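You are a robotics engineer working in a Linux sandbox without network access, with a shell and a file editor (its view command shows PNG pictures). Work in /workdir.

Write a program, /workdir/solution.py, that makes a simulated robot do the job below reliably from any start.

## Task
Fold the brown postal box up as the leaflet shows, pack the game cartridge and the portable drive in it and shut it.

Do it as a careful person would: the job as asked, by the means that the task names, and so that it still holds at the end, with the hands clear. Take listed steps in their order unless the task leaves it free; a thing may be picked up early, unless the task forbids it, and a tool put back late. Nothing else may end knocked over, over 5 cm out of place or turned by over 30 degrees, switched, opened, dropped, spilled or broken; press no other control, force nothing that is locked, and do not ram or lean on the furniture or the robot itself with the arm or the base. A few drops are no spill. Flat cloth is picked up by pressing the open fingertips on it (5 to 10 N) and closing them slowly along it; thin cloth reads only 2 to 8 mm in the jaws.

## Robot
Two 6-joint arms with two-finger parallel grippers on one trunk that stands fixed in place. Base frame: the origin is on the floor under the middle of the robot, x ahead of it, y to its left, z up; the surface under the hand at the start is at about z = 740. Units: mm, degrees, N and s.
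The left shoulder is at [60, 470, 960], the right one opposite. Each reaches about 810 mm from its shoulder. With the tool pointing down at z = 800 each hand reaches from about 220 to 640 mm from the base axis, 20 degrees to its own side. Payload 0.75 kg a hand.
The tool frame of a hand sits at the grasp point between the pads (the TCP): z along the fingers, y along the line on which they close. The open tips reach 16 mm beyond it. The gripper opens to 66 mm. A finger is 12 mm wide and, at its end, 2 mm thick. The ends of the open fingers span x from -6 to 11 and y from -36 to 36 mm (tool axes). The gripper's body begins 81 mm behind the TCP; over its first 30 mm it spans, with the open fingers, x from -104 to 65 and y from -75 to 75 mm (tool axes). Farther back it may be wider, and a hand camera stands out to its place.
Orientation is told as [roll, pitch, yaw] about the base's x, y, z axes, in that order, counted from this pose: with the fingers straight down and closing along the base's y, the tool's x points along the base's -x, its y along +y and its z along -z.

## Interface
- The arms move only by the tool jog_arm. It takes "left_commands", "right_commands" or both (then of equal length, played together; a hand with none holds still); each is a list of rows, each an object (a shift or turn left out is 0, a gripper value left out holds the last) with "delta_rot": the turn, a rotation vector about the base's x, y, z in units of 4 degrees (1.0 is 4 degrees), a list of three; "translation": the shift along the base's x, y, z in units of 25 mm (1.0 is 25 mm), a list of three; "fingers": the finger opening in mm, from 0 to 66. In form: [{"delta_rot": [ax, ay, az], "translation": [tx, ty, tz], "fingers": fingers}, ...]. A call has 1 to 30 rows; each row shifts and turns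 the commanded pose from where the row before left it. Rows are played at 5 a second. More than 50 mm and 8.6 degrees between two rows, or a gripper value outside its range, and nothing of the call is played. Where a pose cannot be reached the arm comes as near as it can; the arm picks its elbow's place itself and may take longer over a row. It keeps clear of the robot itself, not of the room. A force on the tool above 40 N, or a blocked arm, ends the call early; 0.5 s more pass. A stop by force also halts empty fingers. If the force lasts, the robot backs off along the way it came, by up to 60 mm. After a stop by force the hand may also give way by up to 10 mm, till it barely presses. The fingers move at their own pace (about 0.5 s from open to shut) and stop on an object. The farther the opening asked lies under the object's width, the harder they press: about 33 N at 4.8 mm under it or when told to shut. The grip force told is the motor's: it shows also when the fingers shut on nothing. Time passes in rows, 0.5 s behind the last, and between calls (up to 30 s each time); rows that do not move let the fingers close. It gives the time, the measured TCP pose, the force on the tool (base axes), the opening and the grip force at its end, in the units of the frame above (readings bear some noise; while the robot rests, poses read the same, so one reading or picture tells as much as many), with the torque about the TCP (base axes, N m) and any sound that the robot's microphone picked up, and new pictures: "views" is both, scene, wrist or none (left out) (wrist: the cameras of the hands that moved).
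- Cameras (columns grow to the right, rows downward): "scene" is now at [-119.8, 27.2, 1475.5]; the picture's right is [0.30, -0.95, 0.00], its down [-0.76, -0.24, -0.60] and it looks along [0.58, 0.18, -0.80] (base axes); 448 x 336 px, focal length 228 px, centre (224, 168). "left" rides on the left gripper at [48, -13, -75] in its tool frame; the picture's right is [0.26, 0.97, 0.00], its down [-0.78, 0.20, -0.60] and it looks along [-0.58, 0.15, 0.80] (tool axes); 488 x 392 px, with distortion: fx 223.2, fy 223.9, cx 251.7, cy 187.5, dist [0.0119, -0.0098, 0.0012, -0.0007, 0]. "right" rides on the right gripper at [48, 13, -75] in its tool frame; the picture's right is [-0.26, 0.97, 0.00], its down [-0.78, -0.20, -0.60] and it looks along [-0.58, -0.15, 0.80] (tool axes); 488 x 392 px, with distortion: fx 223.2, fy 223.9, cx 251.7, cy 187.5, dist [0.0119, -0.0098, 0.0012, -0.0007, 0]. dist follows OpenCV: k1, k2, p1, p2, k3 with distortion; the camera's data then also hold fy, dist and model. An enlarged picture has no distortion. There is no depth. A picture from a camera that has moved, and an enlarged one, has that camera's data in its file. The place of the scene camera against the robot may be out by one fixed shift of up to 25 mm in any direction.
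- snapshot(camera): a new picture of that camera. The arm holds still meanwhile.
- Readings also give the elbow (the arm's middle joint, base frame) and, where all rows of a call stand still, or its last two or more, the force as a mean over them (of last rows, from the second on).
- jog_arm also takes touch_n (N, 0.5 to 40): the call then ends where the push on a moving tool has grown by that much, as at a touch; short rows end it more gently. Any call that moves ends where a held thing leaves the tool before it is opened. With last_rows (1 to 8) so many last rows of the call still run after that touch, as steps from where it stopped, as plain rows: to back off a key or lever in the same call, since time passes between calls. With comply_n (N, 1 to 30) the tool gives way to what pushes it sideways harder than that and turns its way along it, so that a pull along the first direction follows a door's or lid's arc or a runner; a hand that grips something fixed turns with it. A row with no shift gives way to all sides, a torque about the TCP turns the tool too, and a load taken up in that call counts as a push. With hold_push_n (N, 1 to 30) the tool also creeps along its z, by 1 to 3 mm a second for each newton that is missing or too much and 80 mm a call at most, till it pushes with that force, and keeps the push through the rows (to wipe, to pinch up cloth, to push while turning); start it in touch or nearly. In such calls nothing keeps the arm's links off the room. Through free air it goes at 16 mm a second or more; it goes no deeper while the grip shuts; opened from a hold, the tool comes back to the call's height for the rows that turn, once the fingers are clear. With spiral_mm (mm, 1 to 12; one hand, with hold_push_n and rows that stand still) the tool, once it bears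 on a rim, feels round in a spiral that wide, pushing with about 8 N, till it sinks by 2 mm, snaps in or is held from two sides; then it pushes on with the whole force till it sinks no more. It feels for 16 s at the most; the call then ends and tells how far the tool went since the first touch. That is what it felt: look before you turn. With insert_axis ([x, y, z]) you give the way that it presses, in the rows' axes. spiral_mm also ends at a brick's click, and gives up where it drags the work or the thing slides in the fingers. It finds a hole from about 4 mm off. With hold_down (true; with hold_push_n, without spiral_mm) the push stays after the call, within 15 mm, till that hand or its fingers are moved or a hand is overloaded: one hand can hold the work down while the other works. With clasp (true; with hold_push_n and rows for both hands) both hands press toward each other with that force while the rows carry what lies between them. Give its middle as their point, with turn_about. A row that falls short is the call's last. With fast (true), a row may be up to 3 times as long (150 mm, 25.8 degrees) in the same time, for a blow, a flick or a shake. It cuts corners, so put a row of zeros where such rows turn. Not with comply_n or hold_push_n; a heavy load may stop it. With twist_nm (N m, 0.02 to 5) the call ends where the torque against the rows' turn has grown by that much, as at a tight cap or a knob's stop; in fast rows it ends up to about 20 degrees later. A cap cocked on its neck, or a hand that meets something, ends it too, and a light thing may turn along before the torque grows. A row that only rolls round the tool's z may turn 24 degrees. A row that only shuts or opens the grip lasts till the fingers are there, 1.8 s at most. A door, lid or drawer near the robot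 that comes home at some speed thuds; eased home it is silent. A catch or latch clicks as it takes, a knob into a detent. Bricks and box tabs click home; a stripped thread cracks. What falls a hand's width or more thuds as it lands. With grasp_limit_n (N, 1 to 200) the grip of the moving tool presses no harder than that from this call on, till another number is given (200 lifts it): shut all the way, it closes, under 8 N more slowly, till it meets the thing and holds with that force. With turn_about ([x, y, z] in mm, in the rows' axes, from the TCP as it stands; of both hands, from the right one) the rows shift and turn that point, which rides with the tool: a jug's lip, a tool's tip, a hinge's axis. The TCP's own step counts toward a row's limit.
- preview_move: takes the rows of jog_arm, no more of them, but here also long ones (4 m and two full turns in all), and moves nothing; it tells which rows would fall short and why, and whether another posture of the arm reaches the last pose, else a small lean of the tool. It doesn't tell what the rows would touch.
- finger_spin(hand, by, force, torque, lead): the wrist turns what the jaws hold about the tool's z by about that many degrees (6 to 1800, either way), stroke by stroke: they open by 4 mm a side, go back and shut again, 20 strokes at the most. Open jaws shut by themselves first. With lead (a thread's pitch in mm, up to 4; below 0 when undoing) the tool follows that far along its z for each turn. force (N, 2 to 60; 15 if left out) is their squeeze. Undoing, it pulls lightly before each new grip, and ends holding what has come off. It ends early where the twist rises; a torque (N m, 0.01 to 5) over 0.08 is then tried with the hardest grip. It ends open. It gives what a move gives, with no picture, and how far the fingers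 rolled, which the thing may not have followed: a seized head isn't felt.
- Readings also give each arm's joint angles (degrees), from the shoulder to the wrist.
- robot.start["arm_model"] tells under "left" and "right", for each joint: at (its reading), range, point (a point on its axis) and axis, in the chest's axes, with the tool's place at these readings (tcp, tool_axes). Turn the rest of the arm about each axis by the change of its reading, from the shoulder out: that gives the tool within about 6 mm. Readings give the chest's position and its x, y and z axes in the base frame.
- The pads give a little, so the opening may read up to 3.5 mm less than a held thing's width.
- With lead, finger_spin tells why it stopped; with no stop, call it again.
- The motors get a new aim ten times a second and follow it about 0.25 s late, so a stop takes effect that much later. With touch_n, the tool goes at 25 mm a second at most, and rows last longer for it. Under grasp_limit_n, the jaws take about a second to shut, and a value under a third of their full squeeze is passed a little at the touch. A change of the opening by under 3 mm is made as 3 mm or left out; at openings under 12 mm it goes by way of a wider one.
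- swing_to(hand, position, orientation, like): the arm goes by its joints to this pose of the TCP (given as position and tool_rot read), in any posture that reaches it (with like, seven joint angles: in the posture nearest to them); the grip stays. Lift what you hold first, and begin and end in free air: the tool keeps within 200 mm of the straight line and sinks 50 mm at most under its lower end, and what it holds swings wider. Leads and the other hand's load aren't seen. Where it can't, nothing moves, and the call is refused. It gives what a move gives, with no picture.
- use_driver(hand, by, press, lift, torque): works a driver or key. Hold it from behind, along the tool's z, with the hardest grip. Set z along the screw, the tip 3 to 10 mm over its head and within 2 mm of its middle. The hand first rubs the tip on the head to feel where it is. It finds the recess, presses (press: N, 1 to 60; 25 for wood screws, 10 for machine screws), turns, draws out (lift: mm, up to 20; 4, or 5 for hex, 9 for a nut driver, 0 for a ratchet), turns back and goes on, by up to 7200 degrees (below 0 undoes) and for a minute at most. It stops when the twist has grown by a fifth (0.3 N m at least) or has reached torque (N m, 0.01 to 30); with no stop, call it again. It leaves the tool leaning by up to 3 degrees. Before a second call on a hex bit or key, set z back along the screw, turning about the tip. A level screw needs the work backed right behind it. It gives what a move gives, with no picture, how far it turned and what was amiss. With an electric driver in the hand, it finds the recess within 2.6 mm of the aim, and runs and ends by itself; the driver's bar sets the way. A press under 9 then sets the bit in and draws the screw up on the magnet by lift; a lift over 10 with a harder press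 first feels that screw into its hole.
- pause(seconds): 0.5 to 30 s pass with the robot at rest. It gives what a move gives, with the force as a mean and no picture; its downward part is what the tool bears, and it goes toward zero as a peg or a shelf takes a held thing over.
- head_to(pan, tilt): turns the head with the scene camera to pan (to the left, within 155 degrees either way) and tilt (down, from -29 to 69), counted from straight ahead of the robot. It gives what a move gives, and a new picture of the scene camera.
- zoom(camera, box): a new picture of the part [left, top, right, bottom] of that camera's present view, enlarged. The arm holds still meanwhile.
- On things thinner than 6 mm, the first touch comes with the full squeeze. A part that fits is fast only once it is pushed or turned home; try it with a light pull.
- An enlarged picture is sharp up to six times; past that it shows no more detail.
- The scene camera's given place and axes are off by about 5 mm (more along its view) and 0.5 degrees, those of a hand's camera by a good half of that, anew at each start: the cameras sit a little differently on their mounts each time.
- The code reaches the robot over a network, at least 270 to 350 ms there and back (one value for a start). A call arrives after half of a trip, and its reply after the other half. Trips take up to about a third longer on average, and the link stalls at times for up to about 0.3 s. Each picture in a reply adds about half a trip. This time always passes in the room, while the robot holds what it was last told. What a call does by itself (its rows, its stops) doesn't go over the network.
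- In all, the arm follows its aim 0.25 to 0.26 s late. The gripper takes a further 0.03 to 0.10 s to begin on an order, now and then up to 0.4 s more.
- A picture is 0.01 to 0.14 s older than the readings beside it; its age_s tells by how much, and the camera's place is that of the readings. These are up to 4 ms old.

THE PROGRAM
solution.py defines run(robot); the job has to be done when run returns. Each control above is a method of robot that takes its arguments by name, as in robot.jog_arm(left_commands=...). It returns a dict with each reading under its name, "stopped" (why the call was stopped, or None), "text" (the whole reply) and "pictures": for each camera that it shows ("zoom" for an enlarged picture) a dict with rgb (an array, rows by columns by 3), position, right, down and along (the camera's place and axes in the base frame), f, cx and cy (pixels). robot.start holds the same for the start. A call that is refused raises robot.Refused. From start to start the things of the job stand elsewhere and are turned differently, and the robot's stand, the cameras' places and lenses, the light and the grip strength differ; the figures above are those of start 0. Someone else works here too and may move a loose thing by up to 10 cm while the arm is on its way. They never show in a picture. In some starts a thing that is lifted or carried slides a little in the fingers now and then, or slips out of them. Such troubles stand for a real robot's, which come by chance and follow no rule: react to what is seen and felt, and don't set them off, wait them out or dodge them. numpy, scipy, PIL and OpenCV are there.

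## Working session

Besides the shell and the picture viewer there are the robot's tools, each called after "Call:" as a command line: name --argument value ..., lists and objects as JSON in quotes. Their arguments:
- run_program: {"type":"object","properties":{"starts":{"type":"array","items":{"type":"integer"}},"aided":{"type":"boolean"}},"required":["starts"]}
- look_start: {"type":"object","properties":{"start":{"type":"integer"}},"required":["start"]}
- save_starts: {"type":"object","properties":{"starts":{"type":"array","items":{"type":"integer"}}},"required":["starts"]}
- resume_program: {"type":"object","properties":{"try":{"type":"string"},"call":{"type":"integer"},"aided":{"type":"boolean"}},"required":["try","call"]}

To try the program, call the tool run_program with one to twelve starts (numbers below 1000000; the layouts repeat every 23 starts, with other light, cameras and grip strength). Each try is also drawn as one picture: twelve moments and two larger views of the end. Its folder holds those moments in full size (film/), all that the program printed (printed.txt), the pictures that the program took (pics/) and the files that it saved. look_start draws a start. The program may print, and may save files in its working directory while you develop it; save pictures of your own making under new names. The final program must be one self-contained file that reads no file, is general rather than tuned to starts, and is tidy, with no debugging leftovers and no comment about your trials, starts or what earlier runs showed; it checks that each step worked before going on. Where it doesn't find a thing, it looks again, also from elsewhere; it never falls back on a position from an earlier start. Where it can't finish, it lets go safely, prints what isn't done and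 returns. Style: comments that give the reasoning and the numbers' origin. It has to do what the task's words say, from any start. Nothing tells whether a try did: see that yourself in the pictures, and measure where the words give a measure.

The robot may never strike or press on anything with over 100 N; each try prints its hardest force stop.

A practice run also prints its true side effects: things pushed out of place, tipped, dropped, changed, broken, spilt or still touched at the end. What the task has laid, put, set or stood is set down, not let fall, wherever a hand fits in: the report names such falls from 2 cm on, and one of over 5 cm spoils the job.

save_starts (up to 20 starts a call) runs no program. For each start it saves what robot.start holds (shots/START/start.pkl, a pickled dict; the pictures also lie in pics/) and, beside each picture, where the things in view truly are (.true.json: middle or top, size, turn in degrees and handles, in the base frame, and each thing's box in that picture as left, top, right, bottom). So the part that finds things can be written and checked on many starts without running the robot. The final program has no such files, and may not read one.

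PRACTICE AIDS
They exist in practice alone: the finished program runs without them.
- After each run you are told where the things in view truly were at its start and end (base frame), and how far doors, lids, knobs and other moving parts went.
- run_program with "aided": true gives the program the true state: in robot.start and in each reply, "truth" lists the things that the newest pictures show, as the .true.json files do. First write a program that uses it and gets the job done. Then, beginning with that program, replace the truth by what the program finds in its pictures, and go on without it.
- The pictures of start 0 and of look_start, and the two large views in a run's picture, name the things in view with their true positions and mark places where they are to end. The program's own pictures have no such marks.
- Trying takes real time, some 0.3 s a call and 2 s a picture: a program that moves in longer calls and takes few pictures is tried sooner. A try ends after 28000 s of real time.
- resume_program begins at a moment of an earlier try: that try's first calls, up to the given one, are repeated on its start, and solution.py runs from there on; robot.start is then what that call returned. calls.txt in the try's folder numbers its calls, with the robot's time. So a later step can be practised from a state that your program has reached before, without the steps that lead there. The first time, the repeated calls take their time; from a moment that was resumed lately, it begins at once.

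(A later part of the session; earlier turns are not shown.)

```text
truly, parts that move: brown postal box left side turns from 90 (shut) to 0 (open) degrees: 0 at the start, 0 to 151.4 on the way, 89.6 at the end; brown postal box left front ear turns from 90 (shut) to 0 (open) degrees: -0 at the start, -46.8 to 149.1 on the way, 89.6 at the end; brown postal box left back ear turns from 90 (shut) to 0 (open) degrees: 0 at the start, -46.7 to 158 on the way, 89.8 at the end; brown postal box front wall turns from 90 (shut) to 0 (open) degrees: -0 at the start, -0 to 91 on the way, 89.4 at the end; brown postal box back wall turns from 90 (shut) to 0 (open) degrees: -0 at the start, -1 to 79.9 on the way, 36.5 at the end; brown postal box left lid wing turns from 90 (shut) to 0 (open) degrees: 0 at the start, 0 to 155.7 on the way, 92.5 at the end; brown postal box right side turns from 90 (shut) to 0 (open) degrees: 0 at the start, 0 to 148.3 on the way, 89.2 at the end; brown postal box lid turns from 90 (shut) to 0 (open) degrees: -0 at the start, -0.2 to 2 on the way, -0 at the end
[344] HALT left hand out of reach, approached as far as the arm can: row 1 (row 1: the arm would meet the robot's body; short by 11.0 mm and 1.0 degrees)

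start 6: the program ran to its end; ended at 848 s after 384 calls; force stops 0; side effects: parcel flap is still touched; picture: runs/067_start6/film.png
truly, at the start (base frame, mm): brown postal box middle [483.0, 377.0, 741.0], turned -54.0 degrees; game cartridge middle [324.0, -25.0, 748.0], turned 44.0 degrees; brown postal box inside top [485.0, 378.0, 743.0], turned -54.0 degrees; portable drive middle [462.0, 58.0, 748.0], turned -158.0 degrees; left lock ring middle [439.0, -820.0, 774.0], turned -90.0 degrees; new stick module middle [439.0, -820.0, 775.0], turned -89.0 degrees; gamepad faceplate middle [445.0, -840.0, 776.0], turned -90.0 degrees; modular gamepad shell middle [428.0, -840.0, 761.0], turned -90.0 degrees; network plug middle [434.0, -291.0, 746.0], turned -90.0 degrees; brown postal box left front ear middle [346.0, 414.0, 741.0], turned to -0.0 degrees (shut 90.0, open 0.0); right lock ring middle [439.0, -860.0, 774.0], turned -90.0 degrees; brown postal box left side middle [419.0, 466.0, 741.0], turned to -0.0 degrees (shut 90.0, open 0.0); right stick module middle [439.0, -860.0, 775.0], turned -91.0 degrees; brown postal box front wall middle [412.0, 325.0, 741.0], turned to -0.0 degrees (shut 90.0, open 0.0); brown postal box left back ear middle [490.0, 518.0, 741.0], turned to 0.0 degrees (shut 90.0, open 0.0); brown postal box wall top middle [389.0, 309.0, 741.0], turned to -0.0 degrees (shut 90.0, open 0.0)
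truly, at the end (base frame, mm): brown postal box middle [412.0, 228.0, 741.0], turned -4.0 degrees; game cartridge middle [379.0, 230.0, 751.0], turned -94.0 degrees; brown postal box inside top [412.0, 230.0, 743.0], turned -4.0 degrees; portable drive middle [447.0, 228.0, 751.0], turned -95.0 degrees; brown postal box lid flap middle [410.0, 197.0, 878.0], turned to 3.0 degrees (shut 90.0, open 0.0); brown postal box lid middle [414.0, 257.0, 827.0], turned to 59.8 degrees (shut 90.0, open 0.0); brown postal box wall top middle [408.0, 167.0, 790.0], turned to 88.9 degrees (shut 90.0, open 0.0); brown postal box left lid wing middle [332.0, 248.0, 816.0], turned to 92.1 degrees (shut 90.0, open 0.0); brown postal box right lid wing middle [495.0, 237.0, 816.0], turned to 90.0 degrees (shut 90.0, open 0.0); brown postal box front wall middle [407.0, 164.0, 766.0], turned to 89.4 degrees (shut 90.0, open 0.0); brown postal box left side middle [325.0, 234.0, 766.0], turned to 89.3 degrees (shut 90.0, open 0.0); brown postal box right side middle [498.0, 222.0, 766.0], turned to 89.5 degrees (shut 90.0, open 0.0); network lead middle [312.0, -263.0, 743.0]; network plug middle [434.0, -291.0, 746.0], turned -90.0 degrees; video plug middle [430.0, -102.0, 745.0], turned -90.0 degrees; network plug middle [434.0, -235.0, 746.0], turned -90.0 degrees
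truly, parts that move: brown postal box left front ear turns from 90 (shut) to 0 (open) degrees: -0 at the start, -29.3 to 149.5 on the way, 89.6 at the end; brown postal box left side turns from 90 (shut) to 0 (open) degrees: -0 at the start, -0 to 147.2 on the way, 89.3 at the end; brown postal box front wall turns from 90 (shut) to 0 (open) degrees: -0 at the start, -0 to 91 on the way, 89.4 at the end; brown postal box left back ear turns from 90 (shut) to 0 (open) degrees: 0 at the start, -29.3 to 156.2 on the way, 89 at the end; brown postal box wall top turns from 90 (shut) to 0 (open) degrees: -0 at the start, -0 to 98.5 on the way, 88.9 at the end; brown postal box inner wall turns from 90 (shut) to 0 (open) degrees: 0 at the start, 0 to 103.8 on the way, 90.2 at the end; brown postal box right side turns from 90 (shut) to 0 (open) degrees: -0 at the start, -0 to 152.1 on the way, 89.5 at the end; brown postal box right front ear turns from 90 (shut) to 0 (open) degrees: -0 at the start, -49.3 to 153.1 on the way, 89.6 at the end
[384] END (412,228,741,-4,t0) flap=3.0 lid=59.8 top=88.9 wing-=92.1 wing+=90.0 front=89.4 side-=89.3 side+=89.5

start 12: the program ran to its end; ended at 306 s after 138 calls; force stops 0; side effects: parcel is still touched; parcel right side is still touched; picture: runs/067_start12/film.png
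truly, at the start (base frame, mm): brown postal box middle [417.0, 341.0, 741.0], turned -91.0 degrees; game cartridge middle [430.0, 151.0, 748.0], turned -78.0 degrees; brown postal box inside top [418.0, 341.0, 743.0], turned -91.0 degrees; portable drive middle [462.0, 18.0, 748.0], turned -158.0 degrees; brown postal box left front ear middle [328.0, 453.0, 741.0], turned to -0.0 degrees (shut 90.0, open 0.0); brown postal box front wall middle [329.0, 342.0, 741.0], turned to -0.0 degrees (shut 90.0, open 0.0); brown postal box wall top middle [301.0, 342.0, 741.0], turned to -0.0 degrees (shut 90.0, open 0.0); brown postal box left side middle [418.0, 452.0, 741.0], turned to -0.0 degrees (shut 90.0, open 0.0); brown postal box inner wall middle [274.0, 343.0, 741.0], turned to 0.0 degrees (shut 90.0, open 0.0); gamepad faceplate middle [495.0, -790.0, 776.0], turned -90.0 degrees; modular gamepad shell middle [478.0, -790.0, 761.0], turned -90.0 degrees; right stick module middle [489.0, -810.0, 775.0], turned -91.0 degrees; brown postal box left back ear middle [506.0, 451.0, 741.0], turned to 0.0 degrees (shut 90.0, open 0.0); brown postal box back wall middle [505.0, 340.0, 741.0], turned to -0.0 degrees (shut 90.0, open 0.0); brown postal box right front ear middle [326.0, 232.0, 741.0], turned to -0.0 degrees (shut 90.0, open 0.0); brown postal box right side middle [416.0, 231.0, 741.0], turned to -0.0 degrees (shut 90.0, open 0.0)
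truly, at the end (base frame, mm): brown postal box middle [403.0, 204.0, 832.0], turned 63.0 degrees; brown postal box inside top [403.0, 206.0, 833.0], turned 63.0 degrees; portable drive middle [462.0, 18.0, 748.0], turned -158.0 degrees; brown postal box right side middle [437.0, 260.0, 768.0], turned to 86.9 degrees (shut 90.0, open 0.0); brown postal box right back ear middle [368.0, 313.0, 772.0], turned to -9.6 degrees (shut 90.0, open 0.0); brown postal box right front ear middle [510.0, 209.0, 757.0], turned to -6.7 degrees (shut 90.0, open 0.0); brown postal box back wall middle [334.0, 257.0, 841.0], turned to 6.8 degrees (shut 90.0, open 0.0); brown postal box front wall middle [475.0, 153.0, 825.0], turned to 3.7 degrees (shut 90.0, open 0.0); brown postal box left side middle [396.0, 180.0, 919.0], turned to 87.3 degrees (shut 90.0, open 0.0); brown postal box inner wall middle [513.0, 117.0, 816.0], turned to -5.7 degrees (shut 90.0, open 0.0); brown postal box right lid wing middle [295.0, 360.0, 768.0], turned to 1.3 degrees (shut 90.0, open 0.0); brown postal box left back ear middle [324.0, 228.0, 931.0], turned to -11.8 degrees (shut 90.0, open 0.0); brown postal box lid middle [273.0, 312.0, 853.0], turned to 0.4 degrees (shut 90.0, open 0.0); brown postal box left front ear middle [466.0, 124.0, 916.0], turned to -12.7 degrees (shut 90.0, open 0.0); brown postal box left lid wing middle [248.0, 269.0, 939.0], turned to 0.0 degrees (shut 90.0, open 0.0); brown postal box lid flap middle [216.0, 365.0, 865.0], turned to 0.1 degrees (shut 90.0, open 0.0)
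truly, parts that move: brown postal box left front ear turns from 90 (shut) to 0 (open) degrees: -0 at the start, -27.9 to -0 on the way, -12.7 at the end; brown postal box front wall turns from 90 (shut) to 0 (open) degrees: -0 at the start, -0.9 to 5.4 on the way, 3.7 at the end; brown postal box wall top turns from 90 (shut) to 0 (open) degrees: -0 at the start, -25.5 to 2.8 on the way, -18.6 at the end; brown postal box left side turns from 90 (shut) to 0 (open) degrees: -0 at the start, -0 to 146.8 on the way, 87.3 at the end; brown postal box inner wall turns from 90 (shut) to 0 (open) degrees: 0 at the start, -7.7 to 2.2 on the way, -5.7 at the end; brown postal box left back ear turns from 90 (shut) to 0 (open) degrees: 0 at the start, -27.9 to 0.1 on the way, -11.8 at the end; brown postal box back wall turns from 90 (shut) to 0 (open) degrees: -0 at the start, -0.7 to 20.5 on the way, 6.8 at the end; brown postal box right front ear turns from 90 (shut) to 0 (open) degrees: -0 at the start, -28.8 to 0.2 on the way, -6.7 at the end
[138] HALT left hand out of reach, approached as far as the arm can: row 16 (row 16: joint 6 at its end (1 is at the shoulder); short by 5.0 mm and 4.0 degrees)

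start 14: the program ran to its end; ended at 707 s after 331 calls; force stops 1, the hardest at 40 N; side effects: parcel front is still touched; parcel inner is still touched; picture: runs/067_start14/film.png
truly, at the start (base frame, mm): brown postal box middle [392.0, 243.0, 741.0], turned 12.0 degrees; game cartridge middle [302.0, 2.0, 748.0], turned -68.0 degrees; brown postal box inside top [392.0, 244.0, 743.0], turned 12.0 degrees; portable drive middle [439.0, 8.0, 748.0], turned -21.0 degrees; video plug middle [431.0, -102.0, 745.0], turned -90.0 degrees; video lead middle [310.0, -130.0, 743.0]; video plug middle [431.0, -158.0, 745.0], turned -90.0 degrees; brown postal box inner wall middle [423.0, 103.0, 741.0], turned to 0.0 degrees (shut 90.0, open 0.0); brown postal box left front ear middle [304.0, 131.0, 741.0], turned to -0.0 degrees (shut 90.0, open 0.0); brown postal box wall top middle [417.0, 130.0, 741.0], turned to -0.0 degrees (shut 90.0, open 0.0); brown postal box left back ear middle [266.0, 305.0, 741.0], turned to 0.0 degrees (shut 90.0, open 0.0); brown postal box left lid wing middle [258.0, 391.0, 741.0], turned to 0.0 degrees (shut 90.0, open 0.0); brown postal box front wall middle [411.0, 156.0, 741.0], turned to -0.0 degrees (shut 90.0, open 0.0); brown postal box back wall middle [374.0, 329.0, 741.0], turned to -0.0 degrees (shut 90.0, open 0.0); network plug middle [435.0, -235.0, 746.0], turned -90.0 degrees; brown postal box lid middle [356.0, 410.0, 741.0], turned to -0.0 degrees (shut 90.0, open 0.0)
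truly, at the end (base frame, mm): brown postal box middle [431.0, 305.0, 837.0], turned -5.0 degrees; game cartridge middle [302.0, 2.0, 748.0], turned -68.0 degrees; brown postal box inside top [431.0, 307.0, 836.0], turned -5.0 degrees; portable drive middle [439.0, 8.0, 748.0], turned -21.0 degrees; brown postal box inner wall middle [430.0, 299.0, 899.0], turned to 92.5 degrees (shut 90.0, open 0.0); brown postal box front wall middle [430.0, 296.0, 905.0], turned to 90.5 degrees (shut 90.0, open 0.0); brown postal box wall top middle [432.0, 318.0, 913.0], turned to 88.1 degrees (shut 90.0, open 0.0); brown postal box right side middle [519.0, 319.0, 849.0], turned to 89.1 degrees (shut 90.0, open 0.0); brown postal box left side middle [346.0, 334.0, 849.0], turned to 88.9 degrees (shut 90.0, open 0.0); brown postal box right back ear middle [495.0, 350.0, 795.0], turned to 88.2 degrees (shut 90.0, open 0.0); brown postal box back wall middle [435.0, 349.0, 761.0], turned to 6.3 degrees (shut 90.0, open 0.0); brown postal box left back ear middle [372.0, 368.0, 783.0], turned to 57.0 degrees (shut 90.0, open 0.0); brown postal box lid middle [441.0, 422.0, 741.0], turned to 55.3 degrees (shut 90.0, open 0.0); brown postal box right lid wing middle [523.0, 417.0, 759.0], turned to 90.1 degrees (shut 90.0, open 0.0); brown postal box left lid wing middle [360.0, 431.0, 759.0], turned to 91.8 degrees (shut 90.0, open 0.0); brown postal box lid flap middle [446.0, 480.0, 761.0], turned to 91.3 degrees (shut 90.0, open 0.0)
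truly, parts that move: brown postal box inner wall turns from 90 (shut) to 0 (open) degrees: 0 at the start, 0 to 107.2 on the way, 92.5 at the end; brown postal box left front ear turns from 90 (shut) to 0 (open) degrees: -0 at the start, -54.2 to 114.4 on the way, 90 at the end; brown postal box wall top turns from 90 (shut) to 0 (open) degrees: -0 at the start, -0.1 to 98.4 on the way, 88.1 at the end; brown postal box left back ear turns from 90 (shut) to 0 (open) degrees: 0 at the start, -54.2 to 99 on the way, 57 at the end; brown postal box left lid wing turns from 90 (shut) to 0 (open) degrees: 0 at the start, 0 to 154.5 on the way, 91.8 at the end; brown postal box front wall turns from 90 (shut) to 0 (open) degrees: -0 at the start, -1.7 to 91 on the way, 90.5 at the end; brown postal box back wall turns from 90 (shut) to 0 (open) degrees: -0 at the start, -0.9 to 6.3 on the way, 6.3 at the end; brown postal box lid turns from 90 (shut) to 0 (open) degrees: -0 at the start, -0.3 to 55.3 on the way, 55.3 at the end
[331] HALT stopped in row 24 (left hand): the force on the tool passed its limit at 40 N (the readings are from after the stop); the commanded pose is now the measured one

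start 17: the program ran to its end; ended at 783 s after 366 calls; force stops 0; side effects: none; picture: runs/067_start17/film.png
truly, at the start (base frame, mm): brown postal box middle [460.0, 299.0, 741.0], turned 63.0 degrees; game cartridge middle [328.0, -26.0, 748.0], turned -15.0 degrees; brown postal box inside top [458.0, 300.0, 743.0], turned 63.0 degrees; portable drive middle [541.0, 34.0, 748.0], turned -21.0 degrees; new stick module middle [439.0, -820.0, 775.0], turned -89.0 degrees; brown postal box back wall middle [381.0, 340.0, 741.0], turned to -0.0 degrees (shut 90.0, open 0.0); brown postal box lid middle [307.0, 378.0, 741.0], turned to -0.0 degrees (shut 90.0, open 0.0); brown postal box right back ear middle [432.0, 438.0, 741.0], turned to 0.0 degrees (shut 90.0, open 0.0); gamepad faceplate middle [445.0, -840.0, 776.0], turned -90.0 degrees; brown postal box right lid wing middle [351.0, 468.0, 741.0], turned to 0.0 degrees (shut 90.0, open 0.0); brown postal box right side middle [510.0, 398.0, 741.0], turned to -0.0 degrees (shut 90.0, open 0.0); modular gamepad shell middle [428.0, -840.0, 761.0], turned -90.0 degrees; brown postal box left back ear middle [331.0, 241.0, 741.0], turned to 0.0 degrees (shut 90.0, open 0.0); right stick module middle [439.0, -860.0, 775.0], turned -91.0 degrees; brown postal box left lid wing middle [259.0, 290.0, 741.0], turned to 0.0 degrees (shut 90.0, open 0.0); brown postal box lid flap middle [238.0, 414.0, 741.0], turned to 0.0 degrees (shut 90.0, open 0.0)
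truly, at the end (base frame, mm): brown postal box middle [414.0, 248.0, 741.0], turned -3.0 degrees; game cartridge middle [384.0, 249.0, 751.0], turned -92.0 degrees; brown postal box inside top [414.0, 250.0, 743.0], turned -3.0 degrees; portable drive middle [447.0, 254.0, 751.0], turned 87.0 degrees; brown postal box lid flap middle [425.0, 432.0, 856.0], turned to 94.3 degrees (shut 90.0, open 0.0); brown postal box lid middle [423.0, 398.0, 806.0], turned to 0.2 degrees (shut 90.0, open 0.0); brown postal box right lid wing middle [505.0, 385.0, 821.0], turned to 88.3 degrees (shut 90.0, open 0.0); brown postal box left lid wing middle [342.0, 394.0, 821.0], turned to 92.8 degrees (shut 90.0, open 0.0); brown postal box back wall middle [419.0, 331.0, 756.0], turned to 36.6 degrees (shut 90.0, open 0.0); brown postal box right back ear middle [478.0, 304.0, 766.0], turned to 91.2 degrees (shut 90.0, open 0.0); brown postal box right side middle [501.0, 243.0, 766.0], turned to 89.1 degrees (shut 90.0, open 0.0); brown postal box left side middle [327.0, 253.0, 766.0], turned to 88.8 degrees (shut 90.0, open 0.0); brown postal box wall top middle [411.0, 187.0, 790.0], turned to 84.5 degrees (shut 90.0, open 0.0); brown postal box inner wall middle [411.0, 191.0, 767.0], turned to 94.6 degrees (shut 90.0, open 0.0); brown postal box front wall middle [411.0, 184.0, 766.0], turned to 89.4 degrees (shut 90.0, open 0.0); brown postal box right front ear middle [468.0, 184.0, 766.0], turned to 89.6 degrees (shut 90.0, open 0.0)
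truly, parts that move: brown postal box back wall turns from 90 (shut) to 0 (open) degrees: -0 at the start, -0.9 to 79.4 on the way, 36.6 at the end; brown postal box lid turns from 90 (shut) to 0 (open) degrees: -0 at the start, -0.2 to 3.4 on the way, 0.2 at the end; brown postal box right back ear turns from 90 (shut) to 0 (open) degrees: 0 at the start, -9.5 to 157.1 on the way, 91.2 at the end; brown postal box right lid wing turns from 90 (shut) to 0 (open) degrees: 0 at the start, 0 to 149.4 on the way, 88.3 at the end; brown postal box right side turns from 90 (shut) to 0 (open) degrees: -0 at the start, -0 to 140.8 on the way, 89.1 at the end; brown postal box left back ear turns from 90 (shut) to 0 (open) degrees: 0 at the start, -21.7 to 156.6 on the way, 88.9 at the end; brown postal box left lid wing turns from 90 (shut) to 0 (open) degrees: 0 at the start, 0 to 156.1 on the way, 92.8 at the end; brown postal box lid flap turns from 90 (shut) to 0 (open) degrees: 0 at the start, -0.1 to 158.3 on the way, 94.3 at the end
[366] HALT stopped in row 3 (left hand): the arm was blocked; the commanded pose is now the measured one

start 18: the program ran to its end; ended at 730 s after 326 calls; force stops 0; side effects: none; picture: runs/067_start18/film.png
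truly, at the start (base frame, mm): brown postal box middle [433.0, 377.0, 741.0], turned -124.0 degrees; game cartridge middle [283.0, 152.0, 748.0], turned 83.0 degrees; brown postal box inside top [434.0, 376.0, 743.0], turned -124.0 degrees; portable drive middle [442.0, -8.0, 748.0], turned -50.0 degrees; brown postal box inner wall middle [315.0, 457.0, 741.0], turned to 0.0 degrees (shut 90.0, open 0.0); brown postal box wall top middle [337.0, 442.0, 741.0], turned to -0.0 degrees (shut 90.0, open 0.0); brown postal box right front ear middle [297.0, 336.0, 741.0], turned to -0.0 degrees (shut 90.0, open 0.0); brown postal box front wall middle [360.0, 426.0, 741.0], turned to -0.0 degrees (shut 90.0, open 0.0); brown postal box right side middle [371.0, 285.0, 741.0], turned to -0.0 degrees (shut 90.0, open 0.0); brown postal box left front ear middle [420.0, 519.0, 741.0], turned to -0.0 degrees (shut 90.0, open 0.0); left lock ring middle [439.0, -820.0, 774.0], turned -90.0 degrees; new stick module middle [440.0, -820.0, 775.0], turned -89.0 degrees; gamepad faceplate middle [445.0, -840.0, 776.0], turned -90.0 degrees; network plug middle [435.0, -291.0, 746.0], turned -90.0 degrees; modular gamepad shell middle [429.0, -840.0, 761.0], turned -90.0 degrees; brown postal box left side middle [495.0, 468.0, 741.0], turned to -0.0 degrees (shut 90.0, open 0.0)
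truly, at the end (base frame, mm): brown postal box middle [422.0, 253.0, 741.0], turned -4.0 degrees; game cartridge middle [323.0, 100.0, 748.0], turned 39.0 degrees; brown postal box inside top [422.0, 254.0, 743.0], turned -4.0 degrees; portable drive middle [442.0, -8.0, 748.0], turned -50.0 degrees; brown postal box left side middle [336.0, 258.0, 766.0], turned to 90.1 degrees (shut 90.0, open 0.0); brown postal box wall top middle [418.0, 192.0, 790.0], turned to 83.3 degrees (shut 90.0, open 0.0); brown postal box front wall middle [418.0, 189.0, 766.0], turned to 89.4 degrees (shut 90.0, open 0.0); brown postal box inner wall middle [418.0, 196.0, 767.0], turned to 95.7 degrees (shut 90.0, open 0.0); brown postal box left back ear middle [367.0, 318.0, 765.0], turned to 89.0 degrees (shut 90.0, open 0.0); brown postal box back wall middle [427.0, 336.0, 756.0], turned to 37.2 degrees (shut 90.0, open 0.0); brown postal box right side middle [509.0, 247.0, 766.0], turned to 89.0 degrees (shut 90.0, open 0.0); brown postal box right back ear middle [486.0, 309.0, 766.0], turned to 90.2 degrees (shut 90.0, open 0.0); brown postal box lid middle [432.0, 402.0, 806.0], turned to -0.1 degrees (shut 90.0, open 0.0); video lead middle [310.0, -130.0, 743.0]; video plug middle [431.0, -102.0, 745.0], turned -90.0 degrees; network lead middle [312.0, -263.0, 743.0]
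truly, parts that move: brown postal box inner wall turns from 90 (shut) to 0 (open) degrees: 0 at the start, 0 to 109.2 on the way, 95.7 at the end; brown postal box wall top turns from 90 (shut) to 0 (open) degrees: -0 at the start, -0 to 98.5 on the way, 83.3 at the end; brown postal box right front ear turns from 90 (shut) to 0 (open) degrees: -0 at the start, -28.1 to 152.3 on the way, 89.6 at the end; brown postal box front wall turns from 90 (shut) to 0 (open) degrees: -0 at the start, -0 to 91 on the way, 89.4 at the end; brown postal box right side turns from 90 (shut) to 0 (open) degrees: -0 at the start, -0 to 146.7 on the way, 89 at the end; brown postal box left front ear turns from 90 (shut) to 0 (open) degrees: -0 at the start, -31.6 to 142.6 on the way, 89.6 at the end; brown postal box left side turns from 90 (shut) to 0 (open) degrees: -0 at the start, -0 to 149.4 on the way, 90.1 at the end; brown postal box right back ear turns from 90 (shut) to 0 (open) degrees: 0 at the start, -28.1 to 154 on the way, 90.2 at the end
[326] HALT left hand out of reach, approached as far as the arm can: row 1 (row 1: the arm can't take that pose from this posture; short by 9.0 mm and 0.0 degrees)

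start 19: the program ran to its end; ended at 335 s after 149 calls; force stops 0; side effects: none; picture: runs/067_start19/film.png
truly, at the start (base frame, mm): brown postal box middle [385.0, 303.0, 741.0], turned -111.0 degrees; game cartridge middle [275.0, 36.0, 748.0], turned -45.0 degrees; brown postal box inside top [386.0, 302.0, 743.0], turned -111.0 degrees; portable drive middle [410.0, 66.0, 748.0], turned -61.0 degrees; left lock ring middle [439.0, -820.0, 774.0], turned -90.0 degrees; new stick module middle [439.0, -820.0, 775.0], turned -89.0 degrees; gamepad faceplate middle [445.0, -840.0, 776.0], turned -90.0 degrees; modular gamepad shell middle [428.0, -840.0, 761.0], turned -90.0 degrees; right lock ring middle [439.0, -860.0, 774.0], turned -90.0 degrees; right stick module middle [439.0, -860.0, 775.0], turned -91.0 degrees; brown postal box left side middle [425.0, 406.0, 741.0], turned to 0.0 degrees (shut 90.0, open 0.0); network plug middle [434.0, -291.0, 746.0], turned -90.0 degrees; brown postal box left front ear middle [341.0, 439.0, 741.0], turned to -0.0 degrees (shut 90.0, open 0.0); brown postal box left back ear middle [507.0, 374.0, 741.0], turned to 0.0 degrees (shut 90.0, open 0.0); brown postal box front wall middle [303.0, 335.0, 741.0], turned to -0.0 degrees (shut 90.0, open 0.0); brown postal box back wall middle [467.0, 271.0, 741.0], turned to -0.0 degrees (shut 90.0, open 0.0)
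truly, at the end (base frame, mm): brown postal box middle [535.0, 232.0, 742.0], turned 64.0 degrees; game cartridge middle [275.0, 36.0, 748.0], turned -45.0 degrees; brown postal box inside top [534.0, 232.0, 743.0], turned 64.0 degrees; portable drive middle [394.0, -10.0, 748.0], turned -67.0 degrees; brown postal box right back ear middle [492.0, 342.0, 766.0], turned to 14.4 degrees (shut 90.0, open 0.0); brown postal box right side middle [573.0, 310.0, 766.0], turned to 88.9 degrees (shut 90.0, open 0.0); brown postal box back wall middle [456.0, 270.0, 742.0], turned to -0.4 degrees (shut 90.0, open 0.0); brown postal box right lid wing middle [422.0, 397.0, 742.0], turned to 0.6 degrees (shut 90.0, open 0.0); brown postal box lid middle [381.0, 306.0, 742.0], turned to 0.3 degrees (shut 90.0, open 0.0); brown postal box left back ear middle [452.0, 200.0, 770.0], turned to 88.5 degrees (shut 90.0, open 0.0); brown postal box right front ear middle [656.0, 277.0, 765.0], turned to -13.3 degrees (shut 90.0, open 0.0); brown postal box lid flap middle [310.0, 340.0, 742.0], turned to 0.2 degrees (shut 90.0, open 0.0); brown postal box left side middle [496.0, 149.0, 765.0], turned to 78.8 degrees (shut 90.0, open 0.0); brown postal box front wall middle [615.0, 193.0, 742.0], turned to 0.9 degrees (shut 90.0, open 0.0); brown postal box left front ear middle [565.0, 148.0, 771.0], turned to 85.9 degrees (shut 90.0, open 0.0); brown postal box left lid wing middle [335.0, 217.0, 742.0], turned to 0.3 degrees (shut 90.0, open 0.0)
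truly, parts that move: brown postal box left side turns from 90 (shut) to 0 (open) degrees: 0 at the start, 0 to 144.4 on the way, 78.8 at the end; brown postal box left front ear turns from 90 (shut) to 0 (open) degrees: -0 at the start, -17.7 to 145.6 on the way, 85.9 at the end; brown postal box left back ear turns from 90 (shut) to 0 (open) degrees: 0 at the start, -18 to 157.5 on the way, 88.5 at the end; brown postal box front wall turns from 90 (shut) to 0 (open) degrees: -0 at the start, -0.1 to 4 on the way, 0.9 at the end; brown postal box back wall turns from 90 (shut) to 0 (open) degrees: -0 at the start, -1.2 to 1.1 on the way, -0.4 at the end; brown postal box wall top turns from 90 (shut) to 0 (open) degrees: -0 at the start, -0.3 to -0 on the way, 0 at the end; brown postal box inner wall turns from 90 (shut) to 0 (open) degrees: -0 at the start, -0.2 to -0 on the way, -0 at the end; brown postal box right side turns from 90 (shut) to 0 (open) degrees: 0 at the start, 0 to 149.1 on the way, 88.9 at the end
[149] HALT out of reach

start 22: the program ran to its end; ended at 107 s after 73 calls; force stops 7, the hardest at 46 N; side effects: none; picture: runs/067_start22/film.png
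truly, at the start (base frame, mm): brown postal box middle [329.0, 251.0, 741.0], turned -56.0 degrees; game cartridge middle [317.0, 19.0, 748.0], turned -128.0 degrees; brown postal box inside top [331.0, 252.0, 743.0], turned -56.0 degrees; portable drive middle [590.0, 85.0, 748.0], turned 107.0 degrees; brown postal box left back ear middle [340.0, 391.0, 741.0], turned to 0.0 degrees (shut 90.0, open 0.0); brown postal box left side middle [267.0, 342.0, 741.0], turned to 0.0 degrees (shut 90.0, open 0.0); brown postal box back wall middle [402.0, 300.0, 741.0], turned to -0.0 degrees (shut 90.0, open 0.0); brown postal box left lid wing middle [418.0, 431.0, 741.0], turned to 0.0 degrees (shut 90.0, open 0.0); brown postal box lid middle [471.0, 347.0, 741.0], turned to -0.0 degrees (shut 90.0, open 0.0); brown postal box front wall middle [256.0, 201.0, 741.0], turned to -0.0 degrees (shut 90.0, open 0.0); brown postal box lid flap middle [536.0, 391.0, 741.0], turned to 0.0 degrees (shut 90.0, open 0.0); brown postal box right back ear middle [464.0, 208.0, 741.0], turned to 0.0 degrees (shut 90.0, open 0.0); new stick module middle [439.0, -820.0, 775.0], turned -89.0 degrees; brown postal box wall top middle [233.0, 186.0, 741.0], turned to -0.0 degrees (shut 90.0, open 0.0); brown postal box right lid wing middle [529.0, 266.0, 741.0], turned to 0.0 degrees (shut 90.0, open 0.0); brown postal box right side middle [391.0, 159.0, 741.0], turned to 0.0 degrees (shut 90.0, open 0.0)
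truly, at the end (base frame, mm): brown postal box middle [329.0, 251.0, 741.0], turned -56.0 degrees; game cartridge middle [317.0, 19.0, 748.0], turned -128.0 degrees; brown postal box inside top [331.0, 252.0, 743.0], turned -56.0 degrees; portable drive middle [590.0, 85.0, 748.0], turned 107.0 degrees; brown postal box left side middle [267.0, 342.0, 741.0], turned to 0.0 degrees (shut 90.0, open 0.0); brown postal box left front ear middle [193.0, 292.0, 741.0], turned to -0.0 degrees (shut 90.0, open 0.0); brown postal box left back ear middle [340.0, 391.0, 741.0], turned to 0.0 degrees (shut 90.0, open 0.0); brown postal box front wall middle [256.0, 201.0, 741.0], turned to -0.0 degrees (shut 90.0, open 0.0); brown postal box back wall middle [402.0, 300.0, 741.0], turned to -0.0 degrees (shut 90.0, open 0.0); brown postal box wall top middle [233.0, 186.0, 741.0], turned to -0.0 degrees (shut 90.0, open 0.0); brown postal box inner wall middle [211.0, 171.0, 741.0], turned to -0.0 degrees (shut 90.0, open 0.0); brown postal box lid middle [471.0, 347.0, 741.0], turned to -0.0 degrees (shut 90.0, open 0.0); brown postal box right side middle [391.0, 159.0, 741.0], turned to 0.0 degrees (shut 90.0, open 0.0); brown postal box right front ear middle [316.0, 109.0, 741.0], turned to -0.0 degrees (shut 90.0, open 0.0); brown postal box right back ear middle [464.0, 208.0, 741.0], turned to 0.0 degrees (shut 90.0, open 0.0); brown postal box right lid wing middle [529.0, 266.0, 741.0], turned to 0.0 degrees (shut 90.0, open 0.0)
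truly, parts that move: brown postal box left back ear turns from 90 (shut) to 0 (open) degrees: 0 at the start, 0 to 0 on the way, 0 at the end; brown postal box left side turns from 90 (shut) to 0 (open) degrees: 0 at the start, 0 to 0 on the way, 0 at the end; brown postal box back wall turns from 90 (shut) to 0 (open) degrees: -0 at the start, -0 to -0 on the way, -0 at the end; brown postal box left lid wing turns from 90 (shut) to 0 (open) degrees: 0 at the start, 0 to 0 on the way, 0 at the end; brown postal box lid turns from 90 (shut) to 0 (open) degrees: -0 at the start, -0 to -0 on the way, -0 at the end; brown postal box front wall turns from 90 (shut) to 0 (open) degrees: -0 at the start, -0 to -0 on the way, -0 at the end; brown postal box lid flap turns from 90 (shut) to 0 (open) degrees: 0 at the start, 0 to 0 on the way, 0 at the end; brown postal box right back ear turns from 90 (shut) to 0 (open) degrees: 0 at the start, 0 to 0 on the way, 0 at the end
[73] HALT not raised
```

```bash
cd /workdir; for s in 0 2 3 6 12 14 17 18 19 22; do echo "== $s"; grep -E "RES|HALT|END" runs/067_start$s/log.txt | cut -c1-170; done
```

```text
== 0
[9] RES first side- [(-1, 178), (-65, 2)]
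[19] RES halted stopped in row 10 (left hand): the force on the tool passed its limit at 40 N (the readings are from after the stop); the commanded pose is now the measur
[70] RES side+ S 14 tilt 0 HELD 45 55.0>45.1/11.2 rest 20.5
[204] RES latch 2 0 (411,379,742,0,t0) top=89.2 inner=89.9 front=89.4 
[235] RES wing- S 14 tilt 0 HELD 45 47.7>38.4/11.5 rest 19.3
[266] RES wing+ S 14 tilt 0 HELD 45 47.4>39.0/10.5 rest 19.4
[311] RES flap S 14 tilt 0 HELD 45 43.5>36.8/12.8 rest 21.1
[399] RES variant 86
[413] RES lid (407,246,741,-4,t0) flap=98.3 top=88.1 inner=91.0 front=89.4 lid=49.4 wing-=92.3 side-=89.2 side+=89.2 back ear-=88.9 back ear+=89.0 back=50.0 
[416] END (407,246,741,-4,t0) flap=98.3 top=88.1 inner=91.0 front=89.4 lid=49.4 wing-=92.3 side-=89.2 side+=89.2 back ear-=88.9 back ear+=89.0 back=50.0 
== 2
[9] RES first side- [(12, 121), (-7, 41)]
[22] RES side- S 14 tilt 0 HELD 45 53.9>45.5/11.9 rest 21.3
[62] RES side+ S 14 tilt 0 HELD 45 49.3>43.5/12.5 rest 20.9
[207] RES latch 2 0 (411,380,742,0,t0) top=89.4 inner=89.8 front=89.4 
[238] RES wing- S 14 tilt 0 HELD 45 41.5>37.4/12.1 rest 18.4
[269] RES wing+ S 14 tilt 0 HELD 45 44.9>38.0/9.6 rest 18.8
[312] RES flap S 14 tilt 0 HELD 45 42.0>35.7/11.8 rest 20.7
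[381] HALT stopped in row 17 (left hand): the arm was blocked (forearm on something outside); the commanded pose is now the measured one
== 3
[9] RES first side- [(12, 83), (-9, 65)]
[22] RES side- S 14 tilt 0 HELD 45 55.3>45.1/12.3 rest 20.4
[61] RES side+ S 14 tilt 0 HELD 45 47.7>44.7/11.9 rest 21.2
[195] RES latch 2 0 (407,380,742,0,t0) top=88.5 inner=90.7 front=89.4 
[227] RES wing- S 14 tilt 0 HELD 45 47.9>39.3/11.3 rest 19.9
[259] RES wing+ S 14 tilt 0 HELD 45 47.5>38.5/10.2 rest 19.0
[304] RES flap S 14 tilt 0 HELD 45 43.3>36.7/12.4 rest 21.0
[344] HALT left hand out of reach, approached as far as the arm can: row 1 (row 1: the arm would meet the robot's body; short by 11.0 mm and 1.0 degrees)
== 6
[9] RES first side- [(12, 130), (-13, 35)]
[22] RES side- S 14 tilt 0 HELD 45 51.8>45.0/13.4 rest 20.7
[61] RES side+ S 14 tilt 0 HELD 45 52.9>44.3/14.3 rest 21.3
[194] RES latch 2 0 (411,379,742,0,t0) top=89.7 inner=89.5 front=89.4 
[226] RES wing- S 14 tilt 0 HELD 45 45.4>38.2/11.5 rest 19.1
[257] RES wing+ S 14 tilt 0 HELD 45 44.5>37.1/15.4 rest 19.1
[300] RES flap S 14 tilt 0 HELD 45 43.6>36.5/12.2 rest 20.5
[367] RES variant 89
[381] RES lid (412,228,741,-4,t0) flap=-4.6 lid=61.3 top=88.9 wing-=92.3 wing+=90.0 front=89.4 side-=89.4 side+=89.5 back=81.4 back ear-=89.0 
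[384] END (412,228,741,-4,t0) flap=3.0 lid=59.8 top=88.9 wing-=92.1 wing+=90.0 front=89.4 side-=89.3 side+=89.5 
== 12
[9] RES first side- [(12, 96), (12, 60)]
[22] RES side- S 14 tilt 0 HELD 45 52.3>45.1/12.0 rest 20.4
[60] RES side+ S 14 tilt 0 LOST 45 53.4>0.0/1.2 rest 0.1
[69] RES side+ S 17 tilt 0 LOST 45 53.3>0.0/16.7 rest 0.2
[79] RES side+ S 12 tilt 0 HELD 45 53.8>45.3/10.4 rest 21.0
[138] HALT left hand out of reach, approached as far as the arm can: row 16 (row 16: joint 6 at its end (1 is at the shoulder); short by 5.0 mm and 4.0 degrees)
== 14
[9] RES first side- [(-3, 123), (-9, 39)]
[22] RES side- S 14 tilt -22 HELD 45 57.9>44.7/14.4 rest 21.4
[70] RES side+ S 14 tilt 0 HELD 45 54.0>43.5/13.5 rest 20.8
[215] RES latch 2 0 (409,379,742,0,t0) top=86.8 inner=92.3 front=89.4 
[246] RES wing- S 14 tilt 0 HELD 45 46.8>36.9/14.2 rest 18.9
[277] RES wing+ S 14 tilt 0 HELD 45 43.8>37.2/13.5 rest 19.8
[312] RES flap S 14 tilt 0 HELD 45 41.1>35.4/11.3 rest 20.4
[331] HALT stopped in row 24 (left hand): the force on the tool passed its limit at 40 N (the readings are from after the stop); the commanded pose is now the measured on
== 17
[9] RES first side- [(12, 82), (12, 75)]
[22] RES side- S 14 tilt 0 HELD 45 55.6>47.6/10.8 rest 19.4
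[53] RES side+ S 14 tilt 0 HELD 45 51.2>45.0/11.9 rest 19.3
[189] RES latch 2 0 (412,379,742,0,t0) top=85.4 inner=93.7 front=89.4 
[220] RES wing- S 14 tilt 0 HELD 45 47.8>39.8/10.2 rest 18.1
[251] RES wing+ S 14 tilt 0 HELD 45 40.3>37.4/11.6 rest 19.0
[296] RES flap S 14 tilt 0 HELD 45 35.6>34.6/12.4 rest 20.2
[366] HALT stopped in row 3 (left hand): the arm was blocked; the commanded pose is now the measured one
== 18
[9] RES first side+ [(12, 97), (11, 59)]
[22] RES side+ S 14 tilt 0 HELD 45 57.0>44.7/11.3 rest 20.6
[61] RES side- S 14 tilt 0 HELD 45 49.3>40.3/11.1 rest 20.1
[191] RES latch 2 0 (412,380,742,0,t0) top=83.6 inner=95.5 front=89.4 
[223] RES wing- S 14 tilt 0 HELD 45 45.8>38.7/10.1 rest 18.5
[254] RES wing+ S 14 tilt 0 HELD 45 45.5>37.2/12.2 rest 19.5
[299] RES flap S 14 tilt 0 HELD 45 42.0>36.7/12.1 rest 20.9
[326] HALT left hand out of reach, approached as far as the arm can: row 1 (row 1: the arm can't take that pose from this posture; short by 9.0 mm and 0.0 degrees)
== 19
[9] RES first side- [(12, 83), (12, 71)]
[22] RES side- S 14 tilt 0 HELD 45 49.1>44.1/13.3 rest 20.4
[53] RES side+ S 14 tilt 0 LOST 45 49.4>10.7/0.0 rest 1.9
[62] RES side+ S 17 tilt 0 LOST 45 53.5>0.0/25.9 rest 2.0
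[72] RES side+ S 12 tilt 0 HELD 45 50.2>44.7/10.1 rest 20.7
[149] HALT out of reach
== 22
[9] RES first side- [(-2, 158), (-45, 14)]
[19] RES halted stopped in row 2 (left hand): the force on the tool passed its limit at 43 N (the readings are from after the stop); the commanded pose is now the measure
[28] RES halted stopped in row 1 (left hand): the force on the tool passed its limit at 43 N (the readings are from after the stop); the commanded pose is now the measure
[37] RES halted stopped in row 2 (left hand): the force on the tool passed its limit at 41 N (the readings are from after the stop); the commanded pose is now the measure
[46] RES halted stopped in row 1 (left hand): the force on the tool passed its limit at 42 N (the readings are from after the stop); the commanded pose is now the measure
[54] RES halted stopped in row 5 (left hand): the force on the tool passed its limit at 46 N (the readings are from after the stop); the commanded pose is now the measure
[62] RES halted stopped in row 5 (left hand): the force on the tool passed its limit at 40 N (the readings are from after the stop); the commanded pose is now the measure
[70] RES halted stopped in row 5 (left hand): the force on the tool passed its limit at 46 N (the readings are from after the stop); the commanded pose is now the measure
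[73] HALT not raised
```

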